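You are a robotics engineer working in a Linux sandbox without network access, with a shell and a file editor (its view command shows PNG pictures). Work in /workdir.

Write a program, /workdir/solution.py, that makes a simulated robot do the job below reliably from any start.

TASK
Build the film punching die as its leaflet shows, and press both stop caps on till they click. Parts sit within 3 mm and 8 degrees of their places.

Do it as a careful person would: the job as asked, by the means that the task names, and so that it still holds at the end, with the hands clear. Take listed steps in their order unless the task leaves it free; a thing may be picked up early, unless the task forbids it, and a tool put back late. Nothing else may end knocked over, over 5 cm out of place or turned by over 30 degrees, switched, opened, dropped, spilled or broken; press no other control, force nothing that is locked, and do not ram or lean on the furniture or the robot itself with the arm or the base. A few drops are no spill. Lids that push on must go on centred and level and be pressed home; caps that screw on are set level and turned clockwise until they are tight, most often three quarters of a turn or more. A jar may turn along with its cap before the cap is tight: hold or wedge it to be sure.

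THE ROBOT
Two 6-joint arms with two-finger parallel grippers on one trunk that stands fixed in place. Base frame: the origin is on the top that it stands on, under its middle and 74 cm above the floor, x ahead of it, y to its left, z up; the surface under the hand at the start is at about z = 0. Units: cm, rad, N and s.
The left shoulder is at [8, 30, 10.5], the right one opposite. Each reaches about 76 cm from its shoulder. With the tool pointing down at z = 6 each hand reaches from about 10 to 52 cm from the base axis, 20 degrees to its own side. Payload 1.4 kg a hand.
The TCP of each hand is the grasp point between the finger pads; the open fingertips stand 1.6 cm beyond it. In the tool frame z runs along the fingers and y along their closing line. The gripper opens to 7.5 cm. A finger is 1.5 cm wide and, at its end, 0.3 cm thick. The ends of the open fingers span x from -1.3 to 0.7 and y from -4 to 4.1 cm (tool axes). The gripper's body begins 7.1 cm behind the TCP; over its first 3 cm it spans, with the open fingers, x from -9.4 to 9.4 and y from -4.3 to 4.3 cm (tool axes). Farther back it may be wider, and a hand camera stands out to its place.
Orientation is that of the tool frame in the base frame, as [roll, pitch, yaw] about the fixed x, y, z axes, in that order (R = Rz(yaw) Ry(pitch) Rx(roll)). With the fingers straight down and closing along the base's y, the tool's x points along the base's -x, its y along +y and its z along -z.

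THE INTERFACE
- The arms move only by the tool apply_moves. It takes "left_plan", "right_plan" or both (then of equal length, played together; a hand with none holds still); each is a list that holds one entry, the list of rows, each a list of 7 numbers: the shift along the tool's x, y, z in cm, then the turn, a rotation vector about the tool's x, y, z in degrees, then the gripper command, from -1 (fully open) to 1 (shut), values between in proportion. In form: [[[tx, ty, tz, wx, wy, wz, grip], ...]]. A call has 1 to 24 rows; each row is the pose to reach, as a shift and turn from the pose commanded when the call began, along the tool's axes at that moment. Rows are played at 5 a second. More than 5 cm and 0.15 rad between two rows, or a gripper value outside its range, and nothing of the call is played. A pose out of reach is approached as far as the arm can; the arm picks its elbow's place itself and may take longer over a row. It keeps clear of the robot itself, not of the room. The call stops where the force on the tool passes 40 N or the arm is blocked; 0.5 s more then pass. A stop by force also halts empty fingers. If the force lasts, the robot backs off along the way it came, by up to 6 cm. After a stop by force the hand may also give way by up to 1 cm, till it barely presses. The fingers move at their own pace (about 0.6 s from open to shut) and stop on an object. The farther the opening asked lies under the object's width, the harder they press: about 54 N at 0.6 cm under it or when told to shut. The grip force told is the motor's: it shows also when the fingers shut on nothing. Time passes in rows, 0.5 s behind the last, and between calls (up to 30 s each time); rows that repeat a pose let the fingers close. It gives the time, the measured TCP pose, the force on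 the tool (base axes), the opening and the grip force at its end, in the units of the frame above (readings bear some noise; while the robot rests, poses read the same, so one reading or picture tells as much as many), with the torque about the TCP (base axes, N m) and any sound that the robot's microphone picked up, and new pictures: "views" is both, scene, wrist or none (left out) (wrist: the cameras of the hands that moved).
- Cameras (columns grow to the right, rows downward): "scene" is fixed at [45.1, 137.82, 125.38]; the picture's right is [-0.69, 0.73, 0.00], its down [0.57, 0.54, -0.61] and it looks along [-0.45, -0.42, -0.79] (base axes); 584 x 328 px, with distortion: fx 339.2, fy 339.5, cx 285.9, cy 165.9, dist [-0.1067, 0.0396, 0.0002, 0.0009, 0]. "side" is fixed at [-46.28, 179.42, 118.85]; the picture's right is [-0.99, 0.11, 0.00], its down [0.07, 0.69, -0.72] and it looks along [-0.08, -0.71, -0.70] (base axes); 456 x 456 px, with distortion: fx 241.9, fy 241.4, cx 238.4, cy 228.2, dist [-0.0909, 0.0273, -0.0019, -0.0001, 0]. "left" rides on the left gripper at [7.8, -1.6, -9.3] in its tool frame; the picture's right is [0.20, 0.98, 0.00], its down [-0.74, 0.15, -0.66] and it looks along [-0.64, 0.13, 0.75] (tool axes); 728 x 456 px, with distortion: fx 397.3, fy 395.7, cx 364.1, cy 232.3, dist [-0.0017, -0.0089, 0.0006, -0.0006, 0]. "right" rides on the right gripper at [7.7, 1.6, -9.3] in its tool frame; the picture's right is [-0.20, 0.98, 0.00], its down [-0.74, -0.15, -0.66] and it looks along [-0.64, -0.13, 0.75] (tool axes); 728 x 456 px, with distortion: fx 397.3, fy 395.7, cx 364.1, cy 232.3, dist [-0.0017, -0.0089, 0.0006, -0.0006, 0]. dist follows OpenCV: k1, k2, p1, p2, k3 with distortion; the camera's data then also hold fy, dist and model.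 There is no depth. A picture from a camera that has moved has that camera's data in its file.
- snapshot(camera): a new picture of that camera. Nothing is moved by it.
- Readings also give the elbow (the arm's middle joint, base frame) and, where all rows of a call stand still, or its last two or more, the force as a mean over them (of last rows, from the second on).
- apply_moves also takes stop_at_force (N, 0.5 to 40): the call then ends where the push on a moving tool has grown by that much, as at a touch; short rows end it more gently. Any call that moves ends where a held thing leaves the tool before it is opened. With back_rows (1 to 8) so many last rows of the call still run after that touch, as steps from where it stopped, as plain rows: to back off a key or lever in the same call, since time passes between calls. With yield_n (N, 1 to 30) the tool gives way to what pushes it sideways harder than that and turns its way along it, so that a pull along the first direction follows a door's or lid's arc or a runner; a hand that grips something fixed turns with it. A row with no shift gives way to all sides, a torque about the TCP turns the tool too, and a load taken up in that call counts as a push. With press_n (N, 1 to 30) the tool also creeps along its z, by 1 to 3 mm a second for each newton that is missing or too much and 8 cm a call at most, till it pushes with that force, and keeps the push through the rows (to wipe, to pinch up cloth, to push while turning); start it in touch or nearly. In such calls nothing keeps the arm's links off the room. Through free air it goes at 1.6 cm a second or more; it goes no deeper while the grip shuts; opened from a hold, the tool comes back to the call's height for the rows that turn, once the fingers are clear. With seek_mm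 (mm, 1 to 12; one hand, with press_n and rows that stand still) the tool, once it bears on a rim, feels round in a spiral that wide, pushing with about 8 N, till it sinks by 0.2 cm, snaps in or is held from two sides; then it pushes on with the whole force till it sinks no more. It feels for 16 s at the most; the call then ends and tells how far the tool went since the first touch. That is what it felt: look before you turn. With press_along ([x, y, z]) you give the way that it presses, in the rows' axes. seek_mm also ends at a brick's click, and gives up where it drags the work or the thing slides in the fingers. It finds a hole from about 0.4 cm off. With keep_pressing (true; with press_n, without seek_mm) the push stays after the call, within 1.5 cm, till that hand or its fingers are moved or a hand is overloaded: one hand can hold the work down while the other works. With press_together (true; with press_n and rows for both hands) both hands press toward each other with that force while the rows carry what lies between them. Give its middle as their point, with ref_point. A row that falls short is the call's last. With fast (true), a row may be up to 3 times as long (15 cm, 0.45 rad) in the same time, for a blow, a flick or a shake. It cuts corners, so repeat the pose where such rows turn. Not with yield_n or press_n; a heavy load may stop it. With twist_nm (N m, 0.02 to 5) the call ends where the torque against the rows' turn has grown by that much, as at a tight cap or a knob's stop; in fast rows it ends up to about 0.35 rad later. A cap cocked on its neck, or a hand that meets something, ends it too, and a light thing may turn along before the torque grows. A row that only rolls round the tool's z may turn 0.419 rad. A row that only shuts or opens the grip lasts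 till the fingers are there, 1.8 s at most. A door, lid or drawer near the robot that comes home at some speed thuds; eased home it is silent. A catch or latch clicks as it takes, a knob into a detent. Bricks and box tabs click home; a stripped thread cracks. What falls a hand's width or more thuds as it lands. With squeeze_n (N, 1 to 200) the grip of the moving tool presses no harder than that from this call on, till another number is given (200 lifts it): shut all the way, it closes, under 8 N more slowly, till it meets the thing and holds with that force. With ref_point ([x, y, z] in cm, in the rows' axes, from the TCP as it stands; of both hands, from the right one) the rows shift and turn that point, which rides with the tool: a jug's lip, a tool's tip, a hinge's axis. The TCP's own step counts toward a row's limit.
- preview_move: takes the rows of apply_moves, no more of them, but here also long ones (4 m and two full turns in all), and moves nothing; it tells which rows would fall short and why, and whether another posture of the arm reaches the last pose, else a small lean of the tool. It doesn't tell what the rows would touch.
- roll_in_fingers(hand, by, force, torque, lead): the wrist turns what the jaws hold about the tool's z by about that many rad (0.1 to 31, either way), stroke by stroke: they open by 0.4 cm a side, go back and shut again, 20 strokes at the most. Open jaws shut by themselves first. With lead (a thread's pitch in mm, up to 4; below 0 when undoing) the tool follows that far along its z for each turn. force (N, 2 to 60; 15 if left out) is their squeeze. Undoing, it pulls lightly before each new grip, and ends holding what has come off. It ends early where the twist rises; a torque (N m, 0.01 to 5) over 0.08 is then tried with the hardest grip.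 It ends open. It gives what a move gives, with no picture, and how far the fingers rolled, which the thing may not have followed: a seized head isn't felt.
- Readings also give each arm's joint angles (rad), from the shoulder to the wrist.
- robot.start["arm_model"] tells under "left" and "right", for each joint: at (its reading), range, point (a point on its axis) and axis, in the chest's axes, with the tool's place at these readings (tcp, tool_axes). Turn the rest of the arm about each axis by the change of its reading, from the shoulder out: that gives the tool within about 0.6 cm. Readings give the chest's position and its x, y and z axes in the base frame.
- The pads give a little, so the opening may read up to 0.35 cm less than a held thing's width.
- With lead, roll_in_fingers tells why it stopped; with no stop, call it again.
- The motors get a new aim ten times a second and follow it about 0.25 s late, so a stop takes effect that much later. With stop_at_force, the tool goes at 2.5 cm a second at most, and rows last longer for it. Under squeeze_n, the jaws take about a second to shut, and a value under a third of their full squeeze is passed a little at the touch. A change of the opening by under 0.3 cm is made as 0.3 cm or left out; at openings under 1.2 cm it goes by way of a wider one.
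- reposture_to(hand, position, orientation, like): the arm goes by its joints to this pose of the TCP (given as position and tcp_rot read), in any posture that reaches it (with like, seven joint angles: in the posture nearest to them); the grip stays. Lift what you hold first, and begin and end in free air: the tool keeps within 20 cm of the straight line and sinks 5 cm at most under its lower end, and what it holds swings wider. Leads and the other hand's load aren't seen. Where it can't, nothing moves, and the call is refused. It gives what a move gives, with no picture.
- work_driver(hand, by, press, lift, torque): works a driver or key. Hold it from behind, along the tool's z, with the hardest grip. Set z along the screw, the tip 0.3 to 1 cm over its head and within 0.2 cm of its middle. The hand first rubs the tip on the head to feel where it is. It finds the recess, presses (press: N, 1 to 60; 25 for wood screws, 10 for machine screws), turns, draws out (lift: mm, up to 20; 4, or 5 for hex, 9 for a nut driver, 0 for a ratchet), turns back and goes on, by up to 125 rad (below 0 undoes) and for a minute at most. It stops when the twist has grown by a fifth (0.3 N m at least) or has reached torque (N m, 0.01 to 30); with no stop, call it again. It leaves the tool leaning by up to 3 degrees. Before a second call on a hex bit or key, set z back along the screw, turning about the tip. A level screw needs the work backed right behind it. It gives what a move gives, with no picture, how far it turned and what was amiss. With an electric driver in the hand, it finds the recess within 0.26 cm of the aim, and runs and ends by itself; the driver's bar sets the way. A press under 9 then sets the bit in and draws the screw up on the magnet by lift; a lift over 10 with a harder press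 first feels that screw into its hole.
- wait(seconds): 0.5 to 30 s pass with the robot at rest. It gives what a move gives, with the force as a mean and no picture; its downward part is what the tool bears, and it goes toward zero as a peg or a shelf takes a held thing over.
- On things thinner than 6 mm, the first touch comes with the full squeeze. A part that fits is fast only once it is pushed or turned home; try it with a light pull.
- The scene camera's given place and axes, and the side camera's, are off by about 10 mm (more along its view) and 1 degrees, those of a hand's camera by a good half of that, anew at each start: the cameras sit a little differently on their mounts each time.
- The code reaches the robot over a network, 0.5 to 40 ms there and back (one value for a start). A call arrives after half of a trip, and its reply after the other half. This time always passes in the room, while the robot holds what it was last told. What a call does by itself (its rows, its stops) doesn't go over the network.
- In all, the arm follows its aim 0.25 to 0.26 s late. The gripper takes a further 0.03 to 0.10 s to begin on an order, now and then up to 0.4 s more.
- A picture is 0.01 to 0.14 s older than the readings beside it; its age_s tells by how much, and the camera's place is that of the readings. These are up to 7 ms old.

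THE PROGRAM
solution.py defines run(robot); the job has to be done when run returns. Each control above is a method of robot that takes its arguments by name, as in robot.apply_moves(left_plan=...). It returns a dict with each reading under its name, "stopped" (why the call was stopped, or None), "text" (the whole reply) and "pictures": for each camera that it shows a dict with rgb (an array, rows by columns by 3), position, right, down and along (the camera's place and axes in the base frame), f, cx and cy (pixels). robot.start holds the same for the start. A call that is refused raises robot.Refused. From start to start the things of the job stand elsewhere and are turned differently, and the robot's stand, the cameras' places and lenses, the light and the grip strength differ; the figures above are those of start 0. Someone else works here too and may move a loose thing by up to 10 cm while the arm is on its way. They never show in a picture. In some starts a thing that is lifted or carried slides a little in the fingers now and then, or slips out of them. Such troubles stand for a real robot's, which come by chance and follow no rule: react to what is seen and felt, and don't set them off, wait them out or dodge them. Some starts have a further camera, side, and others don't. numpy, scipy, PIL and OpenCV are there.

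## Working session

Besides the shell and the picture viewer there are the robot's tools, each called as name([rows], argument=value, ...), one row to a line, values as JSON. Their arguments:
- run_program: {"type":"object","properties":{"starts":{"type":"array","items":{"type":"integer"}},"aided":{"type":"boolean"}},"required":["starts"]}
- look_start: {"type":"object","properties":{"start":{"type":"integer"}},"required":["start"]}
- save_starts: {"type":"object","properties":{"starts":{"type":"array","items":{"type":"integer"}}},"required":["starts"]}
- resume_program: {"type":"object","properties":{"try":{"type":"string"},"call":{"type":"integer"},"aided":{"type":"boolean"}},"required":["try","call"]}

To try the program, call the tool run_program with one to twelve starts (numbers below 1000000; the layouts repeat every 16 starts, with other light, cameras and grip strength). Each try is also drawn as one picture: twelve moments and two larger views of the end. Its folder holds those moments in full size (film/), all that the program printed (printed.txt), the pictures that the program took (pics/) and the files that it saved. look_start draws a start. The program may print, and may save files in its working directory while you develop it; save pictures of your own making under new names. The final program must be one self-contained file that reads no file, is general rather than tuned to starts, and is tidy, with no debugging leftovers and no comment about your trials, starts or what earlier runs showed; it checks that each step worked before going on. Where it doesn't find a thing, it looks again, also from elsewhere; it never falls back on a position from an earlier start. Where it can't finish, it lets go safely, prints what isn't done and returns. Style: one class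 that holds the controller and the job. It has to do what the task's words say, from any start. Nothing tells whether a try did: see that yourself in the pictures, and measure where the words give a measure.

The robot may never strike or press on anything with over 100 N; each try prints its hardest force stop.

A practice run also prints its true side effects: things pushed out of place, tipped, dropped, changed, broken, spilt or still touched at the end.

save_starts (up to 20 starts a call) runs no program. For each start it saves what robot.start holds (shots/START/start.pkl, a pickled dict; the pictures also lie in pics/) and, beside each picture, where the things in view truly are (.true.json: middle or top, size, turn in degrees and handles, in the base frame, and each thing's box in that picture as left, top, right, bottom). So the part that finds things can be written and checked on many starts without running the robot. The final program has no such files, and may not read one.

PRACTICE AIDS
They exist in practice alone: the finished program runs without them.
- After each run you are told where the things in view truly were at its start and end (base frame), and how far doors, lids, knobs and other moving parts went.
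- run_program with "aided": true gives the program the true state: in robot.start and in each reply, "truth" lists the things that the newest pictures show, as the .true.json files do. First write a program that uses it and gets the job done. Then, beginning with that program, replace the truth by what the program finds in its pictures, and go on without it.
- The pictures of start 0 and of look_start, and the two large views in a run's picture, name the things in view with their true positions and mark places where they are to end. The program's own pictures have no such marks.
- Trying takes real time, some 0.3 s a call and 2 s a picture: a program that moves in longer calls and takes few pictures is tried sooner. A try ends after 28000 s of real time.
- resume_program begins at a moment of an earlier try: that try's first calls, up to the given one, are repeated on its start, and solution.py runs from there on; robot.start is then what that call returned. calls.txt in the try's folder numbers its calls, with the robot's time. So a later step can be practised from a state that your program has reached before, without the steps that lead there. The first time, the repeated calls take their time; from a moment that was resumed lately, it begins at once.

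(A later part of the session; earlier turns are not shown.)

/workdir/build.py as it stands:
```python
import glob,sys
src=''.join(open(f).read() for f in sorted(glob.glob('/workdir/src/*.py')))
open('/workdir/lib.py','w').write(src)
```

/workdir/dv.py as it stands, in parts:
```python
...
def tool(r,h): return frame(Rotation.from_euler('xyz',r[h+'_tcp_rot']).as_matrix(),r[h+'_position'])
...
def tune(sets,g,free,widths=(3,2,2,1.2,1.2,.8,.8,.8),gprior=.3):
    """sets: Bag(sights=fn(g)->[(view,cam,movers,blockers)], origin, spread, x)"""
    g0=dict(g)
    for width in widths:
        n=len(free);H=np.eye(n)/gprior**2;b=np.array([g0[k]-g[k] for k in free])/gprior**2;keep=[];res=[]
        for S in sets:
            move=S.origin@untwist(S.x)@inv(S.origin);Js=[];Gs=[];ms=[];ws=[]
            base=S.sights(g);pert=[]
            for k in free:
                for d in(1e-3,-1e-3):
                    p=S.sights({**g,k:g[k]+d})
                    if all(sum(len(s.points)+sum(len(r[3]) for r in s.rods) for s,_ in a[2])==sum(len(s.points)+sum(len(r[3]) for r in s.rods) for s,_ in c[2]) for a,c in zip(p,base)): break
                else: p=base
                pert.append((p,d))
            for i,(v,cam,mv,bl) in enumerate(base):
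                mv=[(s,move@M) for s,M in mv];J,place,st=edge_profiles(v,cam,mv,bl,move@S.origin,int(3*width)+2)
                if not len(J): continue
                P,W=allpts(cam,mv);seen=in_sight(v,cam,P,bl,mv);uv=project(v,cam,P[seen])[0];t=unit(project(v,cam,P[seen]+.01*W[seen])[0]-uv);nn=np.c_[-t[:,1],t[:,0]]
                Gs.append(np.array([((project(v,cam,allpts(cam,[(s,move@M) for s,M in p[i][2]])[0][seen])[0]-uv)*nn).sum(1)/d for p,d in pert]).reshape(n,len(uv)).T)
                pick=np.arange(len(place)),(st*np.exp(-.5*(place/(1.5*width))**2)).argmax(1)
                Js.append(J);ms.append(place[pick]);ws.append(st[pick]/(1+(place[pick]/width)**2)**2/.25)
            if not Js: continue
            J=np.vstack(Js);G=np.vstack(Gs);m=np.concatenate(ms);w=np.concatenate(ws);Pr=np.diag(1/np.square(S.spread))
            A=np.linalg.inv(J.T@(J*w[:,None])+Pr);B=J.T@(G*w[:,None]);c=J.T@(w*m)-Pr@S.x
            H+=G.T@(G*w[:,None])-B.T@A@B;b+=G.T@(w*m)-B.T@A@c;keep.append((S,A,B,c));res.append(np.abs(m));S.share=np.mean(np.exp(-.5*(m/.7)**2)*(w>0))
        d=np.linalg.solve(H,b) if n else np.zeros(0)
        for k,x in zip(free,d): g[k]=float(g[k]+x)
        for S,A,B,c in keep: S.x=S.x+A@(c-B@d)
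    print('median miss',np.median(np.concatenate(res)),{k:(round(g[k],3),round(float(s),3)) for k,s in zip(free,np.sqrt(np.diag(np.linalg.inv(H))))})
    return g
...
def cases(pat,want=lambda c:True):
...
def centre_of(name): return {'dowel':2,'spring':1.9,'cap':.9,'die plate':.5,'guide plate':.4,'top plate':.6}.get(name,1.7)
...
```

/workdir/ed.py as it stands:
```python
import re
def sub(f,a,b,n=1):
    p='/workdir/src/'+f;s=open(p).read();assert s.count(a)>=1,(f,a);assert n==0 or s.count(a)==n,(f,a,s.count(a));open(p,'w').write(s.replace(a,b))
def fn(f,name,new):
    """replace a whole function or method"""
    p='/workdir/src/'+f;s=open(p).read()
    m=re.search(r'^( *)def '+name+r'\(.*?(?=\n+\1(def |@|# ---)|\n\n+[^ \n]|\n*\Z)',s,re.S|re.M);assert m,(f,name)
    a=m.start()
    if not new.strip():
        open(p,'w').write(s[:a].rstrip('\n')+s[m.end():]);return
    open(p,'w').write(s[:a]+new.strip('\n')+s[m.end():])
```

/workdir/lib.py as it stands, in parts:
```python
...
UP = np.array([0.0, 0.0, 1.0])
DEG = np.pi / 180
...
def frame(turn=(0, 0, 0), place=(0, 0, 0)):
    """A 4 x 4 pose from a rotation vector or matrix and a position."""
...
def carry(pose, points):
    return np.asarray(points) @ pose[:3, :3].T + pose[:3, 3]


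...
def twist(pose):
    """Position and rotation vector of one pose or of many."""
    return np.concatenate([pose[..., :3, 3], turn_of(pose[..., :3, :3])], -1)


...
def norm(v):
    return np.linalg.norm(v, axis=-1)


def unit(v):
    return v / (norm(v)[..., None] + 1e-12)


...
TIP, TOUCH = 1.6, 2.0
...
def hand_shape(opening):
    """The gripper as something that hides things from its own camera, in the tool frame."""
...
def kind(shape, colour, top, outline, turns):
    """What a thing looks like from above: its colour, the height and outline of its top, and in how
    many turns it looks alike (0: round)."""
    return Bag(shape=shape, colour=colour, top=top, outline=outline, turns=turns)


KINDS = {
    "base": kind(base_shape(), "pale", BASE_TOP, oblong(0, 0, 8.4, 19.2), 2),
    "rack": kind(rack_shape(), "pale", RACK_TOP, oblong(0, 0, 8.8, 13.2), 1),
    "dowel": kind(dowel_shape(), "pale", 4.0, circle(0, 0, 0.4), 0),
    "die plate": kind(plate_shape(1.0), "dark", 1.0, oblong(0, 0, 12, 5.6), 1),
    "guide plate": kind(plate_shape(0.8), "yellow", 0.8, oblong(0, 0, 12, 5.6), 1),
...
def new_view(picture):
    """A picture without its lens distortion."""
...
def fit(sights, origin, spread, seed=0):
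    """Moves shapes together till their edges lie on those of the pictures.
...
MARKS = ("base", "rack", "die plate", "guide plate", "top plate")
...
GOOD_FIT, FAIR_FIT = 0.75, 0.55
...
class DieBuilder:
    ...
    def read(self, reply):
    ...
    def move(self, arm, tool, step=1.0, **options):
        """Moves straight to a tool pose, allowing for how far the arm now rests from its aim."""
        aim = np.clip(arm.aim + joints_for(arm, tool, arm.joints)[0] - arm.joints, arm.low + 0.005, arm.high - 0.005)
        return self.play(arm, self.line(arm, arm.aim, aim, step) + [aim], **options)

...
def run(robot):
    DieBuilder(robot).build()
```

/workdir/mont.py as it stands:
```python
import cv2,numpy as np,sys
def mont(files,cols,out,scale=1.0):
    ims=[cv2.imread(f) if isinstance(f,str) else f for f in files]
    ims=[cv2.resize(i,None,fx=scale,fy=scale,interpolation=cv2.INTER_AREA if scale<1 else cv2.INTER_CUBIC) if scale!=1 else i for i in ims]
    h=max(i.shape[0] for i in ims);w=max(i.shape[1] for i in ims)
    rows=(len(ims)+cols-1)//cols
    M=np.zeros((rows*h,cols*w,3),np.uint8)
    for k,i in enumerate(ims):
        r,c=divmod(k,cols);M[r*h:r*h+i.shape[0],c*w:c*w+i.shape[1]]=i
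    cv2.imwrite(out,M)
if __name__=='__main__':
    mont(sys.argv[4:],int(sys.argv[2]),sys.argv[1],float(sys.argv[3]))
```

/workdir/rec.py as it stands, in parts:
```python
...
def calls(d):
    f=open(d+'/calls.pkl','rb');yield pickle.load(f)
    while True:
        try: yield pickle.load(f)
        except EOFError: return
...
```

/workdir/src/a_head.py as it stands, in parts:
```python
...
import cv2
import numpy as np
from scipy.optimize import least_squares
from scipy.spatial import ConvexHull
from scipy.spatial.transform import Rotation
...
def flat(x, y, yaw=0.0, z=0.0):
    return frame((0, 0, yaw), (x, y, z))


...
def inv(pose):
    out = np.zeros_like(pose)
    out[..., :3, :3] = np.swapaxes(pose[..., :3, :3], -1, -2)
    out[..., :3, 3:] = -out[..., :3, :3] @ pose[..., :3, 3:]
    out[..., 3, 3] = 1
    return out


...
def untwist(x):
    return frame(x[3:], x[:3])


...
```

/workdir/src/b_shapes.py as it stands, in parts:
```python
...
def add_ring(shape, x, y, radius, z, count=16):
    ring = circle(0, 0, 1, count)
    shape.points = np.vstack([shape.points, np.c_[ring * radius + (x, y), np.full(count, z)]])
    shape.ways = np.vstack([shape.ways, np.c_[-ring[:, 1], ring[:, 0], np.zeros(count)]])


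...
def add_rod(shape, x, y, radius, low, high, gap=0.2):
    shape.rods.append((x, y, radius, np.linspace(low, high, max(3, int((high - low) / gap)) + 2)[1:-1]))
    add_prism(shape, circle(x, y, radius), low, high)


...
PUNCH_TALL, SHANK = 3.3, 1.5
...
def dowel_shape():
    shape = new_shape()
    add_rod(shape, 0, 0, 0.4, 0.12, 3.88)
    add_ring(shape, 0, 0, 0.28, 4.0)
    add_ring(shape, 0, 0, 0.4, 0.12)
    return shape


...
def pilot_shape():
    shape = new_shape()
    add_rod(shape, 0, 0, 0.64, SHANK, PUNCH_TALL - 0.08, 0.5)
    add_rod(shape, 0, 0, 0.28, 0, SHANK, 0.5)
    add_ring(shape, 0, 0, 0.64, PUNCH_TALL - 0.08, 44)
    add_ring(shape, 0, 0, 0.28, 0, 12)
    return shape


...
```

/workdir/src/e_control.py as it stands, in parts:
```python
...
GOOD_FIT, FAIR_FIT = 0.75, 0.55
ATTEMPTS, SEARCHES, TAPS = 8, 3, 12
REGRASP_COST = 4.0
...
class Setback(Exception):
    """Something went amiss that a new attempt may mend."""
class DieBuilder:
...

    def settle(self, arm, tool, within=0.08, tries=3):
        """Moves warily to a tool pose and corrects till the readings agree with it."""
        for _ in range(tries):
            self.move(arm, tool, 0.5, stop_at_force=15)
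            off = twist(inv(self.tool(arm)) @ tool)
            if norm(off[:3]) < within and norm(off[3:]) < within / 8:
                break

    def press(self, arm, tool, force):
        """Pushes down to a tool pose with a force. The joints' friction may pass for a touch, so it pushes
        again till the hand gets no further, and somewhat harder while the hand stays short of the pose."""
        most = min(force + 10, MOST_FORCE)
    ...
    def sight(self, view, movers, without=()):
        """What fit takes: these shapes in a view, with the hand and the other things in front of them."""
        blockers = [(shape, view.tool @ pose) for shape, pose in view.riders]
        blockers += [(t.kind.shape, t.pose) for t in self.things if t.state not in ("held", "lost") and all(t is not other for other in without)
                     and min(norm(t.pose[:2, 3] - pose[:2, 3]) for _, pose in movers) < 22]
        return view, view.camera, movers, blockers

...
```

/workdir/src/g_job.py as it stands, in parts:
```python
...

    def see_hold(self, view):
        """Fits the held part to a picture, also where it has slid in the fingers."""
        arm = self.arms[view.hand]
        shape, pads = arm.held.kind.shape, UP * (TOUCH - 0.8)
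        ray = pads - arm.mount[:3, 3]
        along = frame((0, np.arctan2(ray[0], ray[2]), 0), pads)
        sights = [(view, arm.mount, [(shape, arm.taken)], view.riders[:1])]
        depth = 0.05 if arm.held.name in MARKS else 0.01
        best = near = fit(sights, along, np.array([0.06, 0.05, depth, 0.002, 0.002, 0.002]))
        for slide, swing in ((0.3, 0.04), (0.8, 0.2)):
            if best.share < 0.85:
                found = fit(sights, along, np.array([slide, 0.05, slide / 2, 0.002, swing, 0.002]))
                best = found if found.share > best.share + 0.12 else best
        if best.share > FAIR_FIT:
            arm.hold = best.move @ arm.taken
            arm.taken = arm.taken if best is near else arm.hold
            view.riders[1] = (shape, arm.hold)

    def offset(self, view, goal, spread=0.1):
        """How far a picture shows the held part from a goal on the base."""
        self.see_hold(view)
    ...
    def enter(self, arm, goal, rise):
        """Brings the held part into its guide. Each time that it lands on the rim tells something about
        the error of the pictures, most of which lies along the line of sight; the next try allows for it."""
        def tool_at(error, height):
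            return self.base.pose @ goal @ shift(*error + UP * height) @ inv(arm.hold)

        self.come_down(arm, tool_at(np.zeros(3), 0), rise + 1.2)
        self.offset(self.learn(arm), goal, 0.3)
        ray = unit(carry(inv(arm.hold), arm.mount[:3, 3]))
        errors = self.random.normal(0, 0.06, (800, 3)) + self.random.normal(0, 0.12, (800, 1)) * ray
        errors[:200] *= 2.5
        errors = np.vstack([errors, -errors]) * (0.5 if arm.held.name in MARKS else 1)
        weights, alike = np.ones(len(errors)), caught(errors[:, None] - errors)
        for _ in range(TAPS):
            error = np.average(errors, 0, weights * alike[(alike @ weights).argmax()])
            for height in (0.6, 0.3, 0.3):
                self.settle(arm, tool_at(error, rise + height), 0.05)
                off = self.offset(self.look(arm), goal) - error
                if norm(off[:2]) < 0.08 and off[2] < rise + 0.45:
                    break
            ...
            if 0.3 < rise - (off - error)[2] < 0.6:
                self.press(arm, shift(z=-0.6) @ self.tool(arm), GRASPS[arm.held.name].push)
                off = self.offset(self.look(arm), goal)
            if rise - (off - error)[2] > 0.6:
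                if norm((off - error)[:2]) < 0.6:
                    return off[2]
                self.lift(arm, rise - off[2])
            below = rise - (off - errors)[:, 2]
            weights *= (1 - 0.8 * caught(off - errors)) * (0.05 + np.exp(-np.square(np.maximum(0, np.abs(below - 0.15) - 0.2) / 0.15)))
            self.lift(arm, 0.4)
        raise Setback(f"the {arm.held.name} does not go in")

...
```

```bash
cd /workdir; python3 - <<'E'
from dv import *
P=flat(27,40,.1)
for k in range(36):
    P=P@untwist(np.random.randn(6)*.01)@inv(P)@P
    if k%5==0 or k>31: print(k,abs(P[:3,:3]@P[:3,:3].T-np.eye(3)).max())
E
cp -r src src_old3
cat > e1.py <<'E'
from ed import *
fn('a_head.py','inv','')
sub('a_head.py','import numpy as np\n','import numpy as np\nfrom numpy.linalg import inv\n')
import glob
for f in glob.glob('/workdir/src/*.py'):
    s=open(f).read();open(f,'w').write(s.replace('np.linalg.inv(','inv('))
sub('b_shapes.py','''    add_ring(shape, 0, 0, 0.28, 4.0)
    add_ring(shape, 0, 0, 0.4, 0.12)
''','''    for radius, z in ((0.28, 4.0), (0.4, 3.88), (0.4, 0.12)):
        add_ring(shape, 0, 0, radius, z)
''')
sub('b_shapes.py','''    add_rod(shape, 0, 0, 0.64, SHANK, PUNCH_TALL - 0.08, 0.5)
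    add_rod(shape, 0, 0, 0.28, 0, SHANK, 0.5)
    add_ring(shape, 0, 0, 0.64, PUNCH_TALL - 0.08, 44)
''','''    add_rod(shape, 0, 0, 0.65, SHANK, PUNCH_TALL - 0.12, 0.5)
    add_rod(shape, 0, 0, 0.28, 0, SHANK, 0.5)
    add_ring(shape, 0, 0, 0.53, PUNCH_TALL, 24)
    add_ring(shape, 0, 0, 0.65, PUNCH_TALL - 0.12, 32)
''')
E
python3 e1.py; python3 build.py; grep -n "inv" src/a_head.py; ./lg 021_start0 | grep -E "offset|PICKED|STEP" | cut -c1-150 | awk '{print}' | head -90
```

```text
0 4.440892098500626e-16
5 1.1368683772161603e-13
10 2.7561952720134286e-11
15 6.699106158691848e-09
20 1.6296162796969327e-06
25 0.000396064004678065
30 0.10100321975284476
32 1.378213587013498
33 12.577336196453142
34 2720.759379239024
35 31907850827.861385
11:from numpy.linalg import inv
[40] STEP 0 dowel t=79 real 60
[60] PICKED width 0.67 hold (-0.05 0.02 0.01|-0.0 0.1 -0.0)
[63]   offset [ 0.1  -0.07  2.34] hold (-0.05 0.02 0.01|0.0 0.1 -0.0) TRUE [27.5, 45.4, 5.2] yaw -136.0 tilt 1
[67]   offset [-0.02 -0.01  1.89] hold (-0.05 0.02 0.01|0.0 0.1 -0.0) TRUE [27.5, 45.5, 4.7] yaw -135.0 tilt 0
[71]   offset [0.02 0.03 1.67] hold (-0.05 0.02 0.01|0.0 0.1 -0.0) TRUE [27.5, 45.5, 4.5] yaw -136.0 tilt 0
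[74]   offset [ 0.01 -0.03  1.27] hold (-0.05 0.03 0.01|0.0 0.0 -0.0) TRUE [27.5, 45.5, 4.1] yaw -136.0 tilt 0
[77]   offset [-0.08  0.03  2.02] hold (-0.05 0.02 0.01|0.0 0.1 -0.0) TRUE [27.5, 45.6, 4.8] yaw -135.0 tilt 0
[80]   offset [-0.08  0.01  1.74] hold (-0.05 0.02 0.01|0.0 0.1 -0.0) TRUE [27.4, 45.6, 4.6] yaw -135.0 tilt 0
[83]   offset [-0.   -0.02  1.23] hold (-0.05 0.02 0.01|0.1 0.0 -0.0) TRUE [27.5, 45.5, 4.0] yaw -135.0 tilt 0
[88]   offset [-0.06  0.1   2.2 ] hold (-0.05 0.02 0.01|0.0 0.1 -0.0) TRUE [27.5, 45.6, 5.0] yaw -135.0 tilt 0
[92]   offset [-0.14  0.01  1.65] hold (-0.05 0.02 0.01|0.0 0.1 -0.0) TRUE [27.4, 45.6, 4.5] yaw -135.0 tilt 0
[96]   offset [-0.07  0.06  1.7 ] hold (-0.05 0.02 0.01|0.0 0.1 -0.0) TRUE [27.5, 45.6, 4.5] yaw -135.0 tilt 0
[99]   offset [0.02 0.01 0.76] hold (-0.05 0.03 0.01|0.0 0.0 -0.0) TRUE [27.5, 45.5, 3.6] yaw -135.0 tilt 0
[102]   offset [ 1.03 -0.17 -0.51] hold (-0.46 0.11 0.55|-0.0 -9.3 -0.0) TRUE [27.5, 45.5, 2.8] yaw -136.0 tilt 0
[107] STEP 1 dowel t=163 real 122
[127] PICKED width 0.67 hold (-0.05 0.01 -0.00|-0.1 -0.0 -0.0)
[130]   offset [-0.13 -0.1   2.73] hold (-0.04 0.02 -0.00|-0.0 0.0 -0.0) TRUE [27.6, 35.4, 5.5] yaw 15.0 tilt 1
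[134]   offset [0.06 0.02 1.86] hold (-0.04 0.02 -0.00|-0.0 0.0 -0.0) TRUE [27.5, 35.5, 4.6] yaw 15.0 tilt 0
[138]   offset [0.01 0.04 1.69] hold (-0.04 0.02 -0.00|-0.0 0.0 -0.0) TRUE [27.4, 35.5, 4.5] yaw 15.0 tilt 0
[141]   offset [0.4  0.06 0.54] hold (-0.27 0.11 0.25|0.0 -2.8 -0.0) TRUE [27.5, 35.5, 3.6] yaw 15.0 tilt 0
[144]   offset [ 0.38  0.05 -0.21] hold (-0.27 0.11 0.25|0.0 -2.8 -0.0) TRUE [27.5, 35.5, 2.8] yaw 14.0 tilt 1
[149] STEP 2 die plate t=219 real 162
[172] PICKED width 5.59 hold (0.04 0.03 0.21|0.0 -0.1 0.0)
[175]   offset [0.03 0.09 3.72] hold (0.04 0.03 0.20|0.0 -0.1 0.0) TRUE [27.6, 40.5, 6.4] yaw -90.0 tilt 0
[178]   offset [0.04 0.04 3.22] hold (0.04 0.03 0.20|0.0 -0.1 0.0) TRUE [27.6, 40.5, 5.9] yaw -90.0 tilt 0
[182]   offset [0.08 0.02 2.7 ] hold (0.04 0.03 0.20|0.0 -0.1 0.0) TRUE [27.5, 40.4, 5.4] yaw -90.0 tilt 0
[185]   offset [ 0.03 -0.02  2.88] hold (0.04 0.03 0.20|0.0 -0.1 0.0) TRUE [27.5, 40.5, 5.5] yaw -90.0 tilt 0
[187]   offset [0.   0.05 0.05] hold (0.05 0.03 0.19|0.0 -0.1 0.1) TRUE [27.6, 40.6, 2.7] yaw -90.0 tilt 0
[189]   offset [0.01 0.05 0.05] hold (0.05 0.03 0.19|0.0 -0.1 0.1) TRUE [27.5, 40.6, 2.7] yaw -90.0 tilt 0
[194] STEP 3 guide plate t=280 real 211
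[239] PICKED width 5.57 hold (-0.05 0.03 -0.07|-0.0 -0.0 -0.2)
[276] PICKED width 5.57 hold (0.06 0.03 0.02|0.1 0.1 -0.2)
[279]   offset [0.18 0.15 2.75] hold (0.06 0.02 0.02|0.0 0.1 -0.2) TRUE [27.7, 40.3, 6.3] yaw -90.0 tilt 0
[283]   offset [ 0.02 -0.01  2.16] hold (0.06 0.03 0.02|0.0 0.2 -0.2) TRUE [27.5, 40.4, 5.7] yaw -90.0 tilt 1
[287]   offset [ 0.01 -0.05  1.77] hold (0.06 0.02 0.01|0.0 0.2 -0.2) TRUE [27.5, 40.4, 5.3] yaw -90.0 tilt 0
[290]   offset [-0.07 -0.03  0.05] hold (0.08 0.02 0.02|0.0 -0.1 -0.2) TRUE [27.5, 40.5, 3.6] yaw -90.0 tilt 0
[292]   offset [-0.07 -0.03  0.05] hold (0.08 0.02 0.02|0.0 -0.1 -0.2) TRUE [27.5, 40.5, 3.6] yaw -90.0 tilt 0
[297] STEP 4 pilot punch t=391 real 309
[319] PICKED width 1.15 hold (-0.15 0.02 -0.03|-0.1 0.1 -0.0)
[322]   offset [-0.   -0.04  2.61] hold (-0.15 0.03 -0.03|0.0 0.1 -0.0) TRUE [28.3, 43.8, 6.8] yaw -147.0 tilt 1
[326]   offset [-0.   -0.04  2.01] hold (-0.15 0.03 -0.03|0.0 0.1 -0.0) TRUE [28.3, 43.8, 6.2] yaw -147.0 tilt 1
[330]   offset [ 0.02 -0.02  1.58] hold (-0.15 0.03 -0.03|0.0 0.1 -0.0) TRUE [28.4, 43.8, 5.8] yaw -147.0 tilt 1
[333]   offset [-0.01  0.04 -0.02] hold (-0.14 0.04 -0.03|-0.0 0.1 -0.0) TRUE [28.4, 43.8, 4.2] yaw -147.0 tilt 1
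[335]   offset [-0.01  0.04 -0.02] hold (-0.14 0.04 -0.03|-0.0 0.1 -0.0) TRUE [28.4, 43.8, 4.2] yaw -147.0 tilt 1
[340] STEP 5 square punch t=451 real 353
[361] PICKED width 1.39 hold (-0.18 0.06 0.28|0.0 -1.5 -0.0)
[364]   offset [ 0.19 -0.04  3.07] hold (-0.19 0.06 0.28|0.0 -1.5 -0.0) TRUE [27.4, 42.0, 7.5] yaw 90.0 tilt 1
[368]   offset [0.06 0.06 2.11] hold (-0.19 0.06 0.27|0.0 -1.5 -0.0) TRUE [27.3, 42.0, 6.5] yaw 90.0 tilt 1
[372]   offset [-0.03 -0.04  1.66] hold (-0.20 0.06 0.27|0.0 -1.5 -0.0) TRUE [27.2, 42.0, 6.1] yaw 90.0 tilt 0
[375]   offset [-0.02  0.03  1.24] hold (-0.20 0.06 0.27|0.0 -1.5 -0.0) TRUE [27.2, 42.0, 5.7] yaw 90.0 tilt 1
[380]   offset [ 0.11 -0.11  2.1 ] hold (-0.19 0.06 0.28|0.0 -1.5 -0.0) TRUE [27.3, 41.9, 6.5] yaw 90.0 tilt 0
[384]   offset [-0.06  0.01  1.64] hold (-0.20 0.06 0.27|0.0 -1.5 -0.0) TRUE [27.2, 42.0, 6.1] yaw 90.0 tilt 0
[388]   offset [0.02 0.04 1.93] hold (-0.20 0.06 0.27|0.0 -1.5 -0.0) TRUE [27.3, 42.0, 6.3] yaw 90.0 tilt 1
[391]   offset [-0.01  0.03  1.23] hold (-0.20 0.06 0.27|0.0 -1.5 -0.0) TRUE [27.2, 42.0, 5.6] yaw 90.0 tilt 1
[396]   offset [-0.01 -0.08  2.12] hold (-0.20 0.06 0.27|0.0 -1.5 -0.0) TRUE [27.2, 41.9, 6.5] yaw 90.0 tilt 0
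[400]   offset [ 0.03 -0.05  1.66] hold (-0.20 0.06 0.27|0.0 -1.5 -0.0) TRUE [27.3, 42.0, 6.1] yaw 90.0 tilt 0
[403]   offset [ 0.01 -0.08  1.24] hold (-0.20 0.06 0.27|0.0 -1.5 -0.0) TRUE [27.3, 41.9, 5.6] yaw 90.0 tilt 1
[408]   offset [ 0.07 -0.1   2.13] hold (-0.20 0.06 0.27|0.0 -1.5 -0.0) TRUE [27.3, 41.9, 6.5] yaw 90.0 tilt 0
[411]   offset [-0.04  0.01  1.74] hold (-0.20 0.06 0.27|0.0 -1.5 -0.0) TRUE [27.2, 42.0, 6.2] yaw 90.0 tilt 0
[415]   offset [ 0.02 -0.06  1.65] hold (-0.20 0.06 0.27|0.0 -1.5 -0.0) TRUE [27.3, 41.9, 6.1] yaw 90.0 tilt 0
[418]   offset [ 0.03 -0.06  1.23] hold (-0.20 0.06 0.27|0.0 -1.5 -0.0) TRUE [27.3, 41.9, 5.7] yaw 90.0 tilt 1
[423]   offset [0.04 0.04 2.15] hold (-0.20 0.06 0.27|0.0 -1.5 -0.0) TRUE [27.3, 42.0, 6.6] yaw 90.0 tilt 1
[427]   offset [-0.08  0.07  1.7 ] hold (-0.20 0.06 0.27|0.0 -1.5 -0.0) TRUE [27.2, 42.1, 6.1] yaw 90.0 tilt 0
[431]   offset [0.06 0.02 1.79] hold (-0.20 0.06 0.27|0.0 -1.5 -0.0) TRUE [27.3, 42.0, 6.2] yaw 90.0 tilt 1
[434]   offset [0.14 0.07 1.24] hold (-0.20 0.06 0.27|0.0 -1.5 -0.0) TRUE [27.4, 42.1, 5.7] yaw 90.0 tilt 1
[439]   offset [-0.11 -0.07  2.06] hold (-0.20 0.06 0.27|0.0 -1.5 -0.0) TRUE [27.1, 41.9, 6.5] yaw 90.0 tilt 1
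[443]   offset [-0.11 -0.1   1.7 ] hold (-0.20 0.06 0.27|0.0 -1.5 -0.0) TRUE [27.1, 41.9, 6.1] yaw 90.0 tilt 0
[446]   offset [ 0.07 -0.18 -0.25] hold (-0.20 0.06 0.27|0.0 -1.6 -0.0) TRUE [27.3, 41.8, 4.2] yaw 90.0 tilt 1
[448]   offset [ 0.07 -0.18 -0.25] hold (-0.20 0.06 0.27|0.0 -1.5 -0.0) TRUE [27.3, 41.8, 4.2] yaw 90.0 tilt 1
[453] STEP 6 window punch t=570 real 455
[475] PICKED width 2.54 hold (-0.01 0.02 0.04|-0.0 0.4 -0.1)
[479]   offset [-0.12  0.16  2.67] hold (0.12 0.02 0.14|0.1 0.2 -0.1) TRUE [26.9, 38.5, 6.6] yaw -90.0 tilt 5
[483]   offset [0.46 0.02 1.61] hold (-0.17 0.03 0.57|0.0 -2.8 -0.0) TRUE [26.8, 38.4, 6.0] yaw -90.0 tilt 4
[486]   offset [ 0.01 -0.03  1.83] hold (-0.17 0.03 0.57|0.0 -2.9 -0.1) TRUE [26.8, 38.7, 6.2] yaw -90.0 tilt 2
[489]   offset [ 0.11  0.03 -0.23] hold (-0.17 0.03 0.57|0.0 -2.9 -0.1) TRUE [26.8, 38.6, 4.2] yaw -90.0 tilt 1
[491]   offset [ 0.1   0.04 -0.23] hold (-0.17 0.03 0.57|0.0 -2.9 -0.1) TRUE [26.8, 38.6, 4.2] yaw -90.0 tilt 1
[496] STEP 7 spring t=632 real 500
[609] PICKED width 2.04 hold (0.04 0.02 0.02|0.0 -0.1 0.0)
[613]   offset [-0.4   0.02  7.14] hold (0.26 0.03 0.18|0.2 -0.0 0.1) TRUE [27.8, 48.1, 11.2] yaw 96.0 tilt 1
[617]   offset [-0.14  0.03  6.99] hold (0.26 0.03 0.18|0.3 -0.1 0.1) TRUE [27.6, 48.2, 11.0] yaw 96.0 tilt 1
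[621]   offset [ 0.15 -0.08  6.51] hold (0.27 0.03 0.18|0.2 -0.1 0.1) TRUE [27.4, 48.5, 10.6] yaw 96.0 tilt 1
[624]   offset [-0.04  0.08  6.62] hold (0.26 0.03 0.18|0.2 -0.1 0.1) TRUE [27.5, 48.3, 10.7] yaw 96.0 tilt 1
[626]   offset [-0.05 -0.05  2.89] hold (0.26 0.03 0.18|0.2 -0.1 0.1) TRUE [27.5, 48.3, 6.9] yaw 96.0 tilt 1
[630]   offset [-0.05 -0.02 -0.02] hold (0.28 0.03 0.23|-0.1 -2.2 -0.0) TRUE [27.6, 48.3, 4.1] yaw 96.0 tilt 0
[635] STEP 8 spring t=720 real 559
[664] PICKED width 1.94 hold (0.13 0.02 -0.09|-0.1 1.0 0.0)
[667]   offset [-0.12  0.15  7.5 ] hold (0.14 0.01 -0.08|-0.1 1.0 0.0) TRUE [27.3, 32.7, 11.6] yaw -158.0 tilt 0
[671]   offset [-0.02  0.03  6.8 ] hold (0.13 0.01 -0.09|-0.2 1.0 0.0) TRUE [27.5, 32.7, 10.9] yaw -158.0 tilt 0
[675]   offset [-0.02  0.01  6.56] hold (0.13 0.02 -0.09|-0.1 1.0 0.0) TRUE [27.5, 32.7, 10.6] yaw -158.0 tilt 0
[677]   offset [ 0.02 -0.04  2.79] hold (0.14 0.02 -0.08|-0.1 1.0 -0.0) TRUE [27.6, 32.7, 6.9] yaw -158.0 tilt 0
```

```bash
cd /workdir; cat > t4.py <<'E'
from dv import *
C=cases('02[01]*',lambda c:c['kind']=='hold' and c['name'] not in MARKS)
last=None
for c in C:
    key=(c.run,c.name,c.first.tobytes())
    v=new_view(c.pic);shape=KINDS[c.name].shape;pads=UP*(TOUCH-.8);ray=pads-c.mount[:3,3]
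    along=frame((0,np.arctan2(ray[0],ray[2]),0),pads)
    if key!=last: taken=c.first;print();print(c.run[4:],c.name,c.n,end=': ');k=0
    last=key;k+=1
    sights=[(v,c.mount,[(shape,taken)],[(hand_shape(c.opening+.6),np.eye(4))])]
    best=near=fit(sights,along,np.array([.06,.05,1e-3,.002,.002,.002]));s=[near.share]
    for slide,swing in((.3,.04),(.8,.2)):
        if best.share<.85:
            f=fit(sights,along,np.array([slide,.05,1e-3,.002,swing,.002]));s.append(f.share)
            best=f if f.share>best.share+.12 else best
    if best.share>FAIR_FIT:
        hold=best.move@taken
        if best is not near: taken=hold;print('[JUMP@%d %.2f>%.2f x%.2f p%.1f tilt%s]'%(c.n,near.share,best.share,best.x[0],best.x[4]/DEG,c.true and c.true[1].get('tilt')),end=' ')
    if c.true is not None and k<6:
        e=carry(inv(c.tool@along),[carry(c.tool@hold,UP*centre_of(c.name)),c.true[0]]);e=e[0]-e[1]
        print('%.2f(%.2f %.2f %.2f t%s)'%(best.share,*e,c.true[1].get('tilt')),end=' ')
E
python3 t4.py | sed 's/0\././g'
```

```text
start0 dowel 63: .79(.03 .03 .05 t1) .78(.02 -.01 .00 t0) .78(.01 .03 .04 t0) .75(.01 -.03 .04 t0) .78(-.01 -.04 -.01 t0) 
start0 dowel 130: .73(-.03 .01 -.02 t1) .73(-.08 .02 -.02 t0) .74(.03 -.05 -.00 t0) .62(.03 -.00 .00 t0) .50(-.02 -.02 -.02 t1) 
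start0 pilot punch 322: .80(-.05 .06 .00 t1) .81(-.05 .06 -.00 t1) .80(-.01 -.03 .01 t1) .69(-.03 .02 .03 t1) .68(-.03 .01 .03 t1) 
start0 square punch 364: .72(-.02 .06 -.13 t1) .76(.04 -.05 -.21 t1) .71(-.01 .05 -.12 t0) .68(.05 .06 -.13 t1) .66(-.01 .08 -.17 t0) 
start0 window punch 479: .75(-.02 .06 -.34 t5) .75(.00 -.08 -.33 t4) .74(.03 -.04 -.38 t2) .72(.05 .01 -.33 t1) .72(.05 -.08 -.32 t1) 
start0 spring 613: [JUMP@613 .60>.79 x.32 p-1.9 tilt1] .79(.05 -.02 -.01 t1) .79(.02 -.02 -.06 t1) .80(.07 .03 .01 t1) .80(.06 .06 .00 t1) .77(.09 -.05 -.08 t1) 
start0 spring 667: .66(.02 .03 .19 t0) .63(.00 .07 .21 t0) .64(-.02 .05 .16 t0) .67(.00 .10 .22 t0) .66(.00 .01 .17 t0) 
start0 cap 755: .73(.01 -.03 .05 t1) .72(-.04 -.06 .09 t1) .72(-.01 -.00 .01 t1) .70(-.00 -.04 .04 t1) .65(.02 -.00 .05 t2) 
start0 cap 803: .79(-.09 .09 -.05 t1) .79(-.10 .05 -.03 t0) .77(-.08 .09 -.03 t0) .79(-.01 .00 -.03 t1) .79(-.01 .03 .01 t1) 
start11 dowel 55: .83(.05 -.03 -.04 t1) .80(.00 -.02 -.06 t0) .83(.01 .03 -.06 t0) .74(.02 .04 -.05 t0) .86(-.02 -.05 -.03 t0) [JUMP@78 .64>.76 x-.06 p-3.1 tilt0] 
start11 dowel 122: .85(-.00 .03 .00 t1) .88(-.01 -.05 -.08 t1) .86(-.00 -.06 -.07 t1) .91(.00 .03 -.06 t1) .80(.02 -.01 -.05 t1) 
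start11 pilot punch 252: .72(-.05 -.01 -.12 t1) .74(.01 -.05 -.10 t0) .75(-.03 -.04 -.10 t0) .73(-.02 -.00 -.04 t1) .72(.02 -.02 -.08 t1) 
start11 square punch 303: .73(.01 .02 -.10 t1) .73(-.00 -.01 -.01 t0) .68(-.00 .02 .00 t0) .66(-.00 .01 .01 t0) 
start11 window punch 344: .82(.00 .00 -.07 t1) .82(-.02 .02 -.11 t1) .83(.06 .02 -.07 t0) .82(.08 .00 -.10 t0) 
start11 spring 387: .77(.06 -.00 -.02 t1) .72(.08 -.06 -.05 t1) .75(-.03 -.03 -.05 t0) .74(.07 -.02 -.05 t0) .71(.04 -.05 -.07 t1) 
start11 spring 430: .70(-.04 -.05 -.35 t1) .74(.00 -.07 -.31 t0) .72(-.06 -.07 -.28 t0) .75(.05 -.04 -.25 t1) .66(-.10 .01 -.27 t0) 
start11 cap 574: .84(.02 .01 -.09 t0) .87(-.01 .02 -.04 t1) .82(.04 .03 -.08 t0) .85(.06 .03 .03 t0) 
start11 cap 631: .67(-.07 -.01 .10 t1) .68(-.01 -.01 .04 t1) .68(-.02 .02 .10 t2) .69(.03 -.00 .11 t1) .71(.06 .01 .12 t1) 
start2 dowel 64: .66(.01 .00 .04 t0) .71(-.03 -.04 -.04 t0) .62(.03 -.01 .00 t0) .62(.04 .01 .02 t0) .57(-.01 -.00 -.04 t0) 
start2 dowel 123: .66(-.08 -.02 -.07 t0) .62(-.00 -.05 -.05 t0) .61(.04 -.00 -.04 t3) .69(.00 .01 -.06 t3) .70(-.01 .01 -.04 t1) 
start5 dowel 64: .89(-.05 -.04 .05 t0) .93(-.01 -.04 .05 t0) .90(-.02 -.05 .07 t0) .92(.00 .03 .02 t0) .78(-.03 .01 .01 t0) 
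start5 dowel 110: .72(-.03 -.02 .03 t1) .73(-.03 -.03 -.02 t0) .73(-.06 .03 -.01 t1) .63(.01 .02 .03 t1) [JUMP@124 .52>.66 x-.09 p-6.0 tilt1] .66(-.19 -.03 .05 t1) 
start5 pilot punch 239: .70(-.13 -.10 -.30 t2) .69(-.09 -.11 -.29 t2) .69(-.04 -.09 -.37 t2) .67(-.10 -.14 -.31 t2) .67(-.10 -.06 -.38 t5) 
```

```bash
cd /workdir; python3 - <<'E'
from dv import *
for d in ('runs/017_start2','runs/018_start2','runs/016_start2'):
    try:
        it=calls(d);next(it)
        for n,(name,k,r) in enumerate(it,1):
            if 'seek_mm' in k or 'press_n' in k:
                print(d,n,{a:b for a,b in k.items() if 'plan' not in a});print('   ',[l for l in r['text'].split('\n') if not l.startswith(('left_','right_','chest','left j','right j'))],r['stopped'])
    except Exception as e: print(e)
it=calls('runs/021_start0');next(it)
for n,(name,k,r) in enumerate(it,1):
    if n in(72,): print(r['text'],r.keys())
E
```

```text
runs/017_start2 61 {'views': 'none', 'press_n': 8}
    ['time_s: 309.9', 'stops so far: 2, the hardest at 45 N'] None
runs/017_start2 108 {'views': 'none', 'press_n': 8}
    ['time_s: 366.9', 'stops so far: 2, the hardest at 45 N'] None
runs/017_start2 147 {'views': 'none', 'press_n': 8}
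    ['time_s: 414.9', 'stops so far: 2, the hardest at 45 N'] None
runs/017_start2 184 {'views': 'none', 'press_n': 8, 'seek_mm': 4}
    ['time_s: 459.6', 'the left tool went since the first touch: [-0.06, 0.07, -2.39]', 'stops so far: 2, the hardest at 45 N', 'stopped in row 3 (left hand): it sank and bears again, or is held from two sides; the commanded pose is now the measured one'] stopped in row 3 (left hand): it sank and bears again, or is held from two sides; the commanded pose is now the measured one
runs/017_start2 186 {'views': 'none', 'press_n': 8}
    ['time_s: 462.2', 'stops so far: 2, the hardest at 45 N'] None
runs/017_start2 225 {'views': 'none', 'press_n': 8}
    ['time_s: 506.1', 'stops so far: 2, the hardest at 45 N'] None
runs/017_start2 227 {'views': 'none', 'press_n': 30}
    ['time_s: 508.8', 'stops so far: 2, the hardest at 45 N'] None
runs/017_start2 266 {'views': 'none', 'press_n': 8}
    ['time_s: 554.7', 'stops so far: 2, the hardest at 45 N'] None
runs/017_start2 268 {'views': 'none', 'press_n': 30}
    ['time_s: 557.3', 'heard: snap', 'stops so far: 2, the hardest at 45 N'] None
runs/018_start2 51 {'views': 'none', 'press_n': 8, 'seek_mm': 4}
    ['time_s: 319.2', 'the left tool went since the first touch: [0.0, -0.04, -0.01]'] None
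runs/018_start2 60 {'views': 'none', 'press_n': 8, 'seek_mm': 4}
    ['time_s: 342.4', 'the left tool went since the first touch: [0.0, -0.04, -0.01]'] None
runs/018_start2 69 {'views': 'none', 'press_n': 8, 'seek_mm': 4}
    ['time_s: 366.2', 'the left tool went since the first touch: [0.0, -0.06, -0.38]'] None
runs/018_start2 78 {'views': 'none', 'press_n': 8}
    ['time_s: 375.5'] None
runs/018_start2 120 {'views': 'none', 'press_n': 8, 'seek_mm': 4}
    ['time_s: 438.0', 'the left tool went since the first touch: [0.03, -0.02, 0.02]'] None
runs/018_start2 136 {'views': 'none', 'press_n': 8, 'seek_mm': 4}
    ['time_s: 467.1', 'the left tool went since the first touch: [-0.08, -0.11, -0.39]'] None
runs/018_start2 145 {'views': 'none', 'press_n': 8, 'seek_mm': 4}
    ['time_s: 479.2', 'the left tool went since the first touch: [0.34, 0.59, -0.52]', 'stopped in row 3 (left hand): it sank and bears again, or is held from two sides; the commanded pose is now the measured one'] stopped in row 3 (left hand): it sank and bears again, or is held from two sides; the commanded pose is now the measured one
runs/018_start2 153 {'views': 'none', 'press_n': 8}
    ['time_s: 486.9'] None
runs/018_start2 195 {'views': 'none', 'press_n': 8, 'seek_mm': 4}
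    ['time_s: 555.5', 'the left tool went since the first touch: [0.04, -0.01, -0.09]'] None
runs/018_start2 204 {'views': 'none', 'press_n': 8, 'seek_mm': 4}
    ['time_s: 578.7', 'the left tool went since the first touch: [0.03, 0.01, -0.05]'] None
runs/018_start2 213 {'views': 'none', 'press_n': 8, 'seek_mm': 4}
    ['time_s: 601.4', 'the left tool went since the first touch: [0.05, 0.04, 0.01]'] None
runs/018_start2 222 {'views': 'none', 'press_n': 8, 'seek_mm': 4}
    ['time_s: 613.0', 'the left tool went since the first touch: [0.19, 0.12, -1.23]', 'stopped in row 3 (left hand): it sank and bears again, or is held from two sides; the commanded pose is now the measured one'] stopped in row 3 (left hand): it sank and bears again, or is held from two sides; the commanded pose is now the measured one
runs/018_start2 224 {'views': 'none', 'press_n': 8}
    ['time_s: 615.7'] None
runs/016_start2 28 {'views': 'none', 'press_n': 8, 'seek_mm': 4}
    ['time_s: 117.0', 'the left tool went since the first touch: [-0.03, 0.01, -1.0]', 'stopped in row 3 (left hand): it sank and bears again, or is held from two sides; the commanded pose is now the measured one'] stopped in row 3 (left hand): it sank and bears again, or is held from two sides; the commanded pose is now the measured one
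time_s: 124.1
left_position: [27.48, 45.86, 5.8]
left_tcp_rot: [3.108, -0.005, 2.079]
left_ft_force: [-0.9, 0.3, 0.1]
left_moment: [-0.01, 0.04, -0.01]
left_gripper_width: 0.67
left_finger_force: 53.6
left_joint angles: [-0.466, -0.017, 0.0, 2.115, 1.012, 1.578, -1.529]
left_elbow: [7.4, 30.7, 36.9]
right_position: [27.36, -30.11, 23.68]
right_tcp_rot: [-3.138, 0.382, -3.137]
right_ft_force: [-0.2, -0.1, -0.4]
right_moment: [0.01, -0.02, -0.02]
right_gripper_width: 0.0
right_finger_force: 39.4
right_joint angles: [-0.002, -0.3, 0.0, 1.62, 1.438, 1.573, -0.007]
right_elbow: [0.19, -30.01, 35.7]
left joints allow a turn about the tool's z of: [0.349, -3.84]
chest position: [0.02, -0.01, 10.5]
chest axes: [[1.0, 0.0, 0.0], [0.0, 1.0, 0.0], [0.0, 0.0, 1.0]]
stopped in row 9 (left hand): the force on the tool changed by as much as was asked; the commanded pose now lies on the row's line, as far along as the tool got dict_keys(['stopped', 'text', 'time_s', 'left_position', 'left_tcp_rot', 'left_ft_force', 'left_moment', 'left_gripper_width', 'left_finger_force', 'left_joint angles', 'left_elbow', 'right_position', 'right_tcp_rot', 'right_ft_force', 'right_moment', 'right_gripper_width', 'right_finger_force', 'right_joint angles', 'right_elbow', "left joints allow a turn about the tool's z of", 'chest position', 'chest axes', 'stopped in row 9 (left hand)', 'truth', 'pictures'])
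```

```bash
cd /workdir; cat > e2.py <<'E'
from ed import *
sub('e_control.py','''        blockers = [(shape, view.tool @ pose) for shape, pose in view.riders]
''','''        riders = view.riders[:1] if any(t.state == "held" for t in without) else view.riders
        blockers = [(shape, view.tool @ pose) for shape, pose in riders]
''')
sub('e_control.py','SEARCHES, TAPS = 8, 3, 12','SEARCHES, TAPS = 8, 3, 14')
fn('e_control.py','settle','''
    def settle(self, arm, tool, within=0.08, tries=3):
        """Moves warily to a tool pose and corrects till the readings agree with it."""
        for _ in range(tries):
            self.move(arm, tool, 0.5, stop_at_force=15)
            off = twist(inv(self.tool(arm)) @ tool)
            if norm(off[:3]) < within and norm(off[3:]) < within / 8:
                return
        if norm(off[:3]) > 0.9:
            raise Setback("the hand does not get to its place")
''')
fn('g_job.py','see_hold','''
    def see_hold(self, view):
        """Fits the held part to a picture, also where it has slid in the fingers. A small part does not
        show how far away it is, so it is only shifted across the line of sight."""
        arm = self.arms[view.hand]
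        shape, pads = arm.held.kind.shape, UP * (TOUCH - 0.8)
        ray = pads - arm.mount[:3, 3]
        along = view.tool @ frame((0, np.arctan2(ray[0], ray[2]), 0), pads)
        sights = [self.sight(view, [(shape, view.tool @ arm.taken)], [arm.held])]
        depth = 0.7 if arm.held.name in MARKS else 0.002
        best = near = fit(sights, along, np.array([0.06, 0.05, 0.06 * depth, 0.002, 0.002, 0.002]))
        for slide, swing in ((0.3, 0.04), (0.8, 0.2)):
            if best.share < 0.85:
                found = fit(sights, along, np.array([slide, 0.05, slide * depth, 0.002, swing, 0.002]))
                best = found if found.share > best.share + 0.12 else best
        if best.share > FAIR_FIT:
            arm.hold = inv(view.tool) @ best.move @ view.tool @ arm.taken
            arm.taken = arm.taken if best is near else arm.hold
            view.riders[1] = (shape, arm.hold)
''')
sub('g_job.py','''        errors = self.random.normal(0, 0.06, (800, 3)) + self.random.normal(0, 0.12, (800, 1)) * ray
        errors[:200] *= 2.5
''','''        causes = np.vstack([0.04 * np.eye(3), 0.09 * ray, 0.05 * unit(ray * (1, 1, 0))])
        errors = (self.random.standard_normal((900, 5)) * self.random.choice((1, 1, 3), (900, 5))) @ causes
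''')
sub('g_job.py','''(0.05 + np.exp(-np.square(np.maximum(0, np.abs(below - 0.15) - 0.2) / 0.15)))''','''(0.03 + np.exp(-0.5 * np.square((below - 0.04) / 0.09)))''')
E
python3 e2.py; python3 build.py; cat solution.py; sed -i 's/go(robot.*/go(robot,most=4)/' solution.py
```

```text
import sys; sys.path.insert(0,'/workdir')
from dbg import *
def run(robot):
    go(robot)
```

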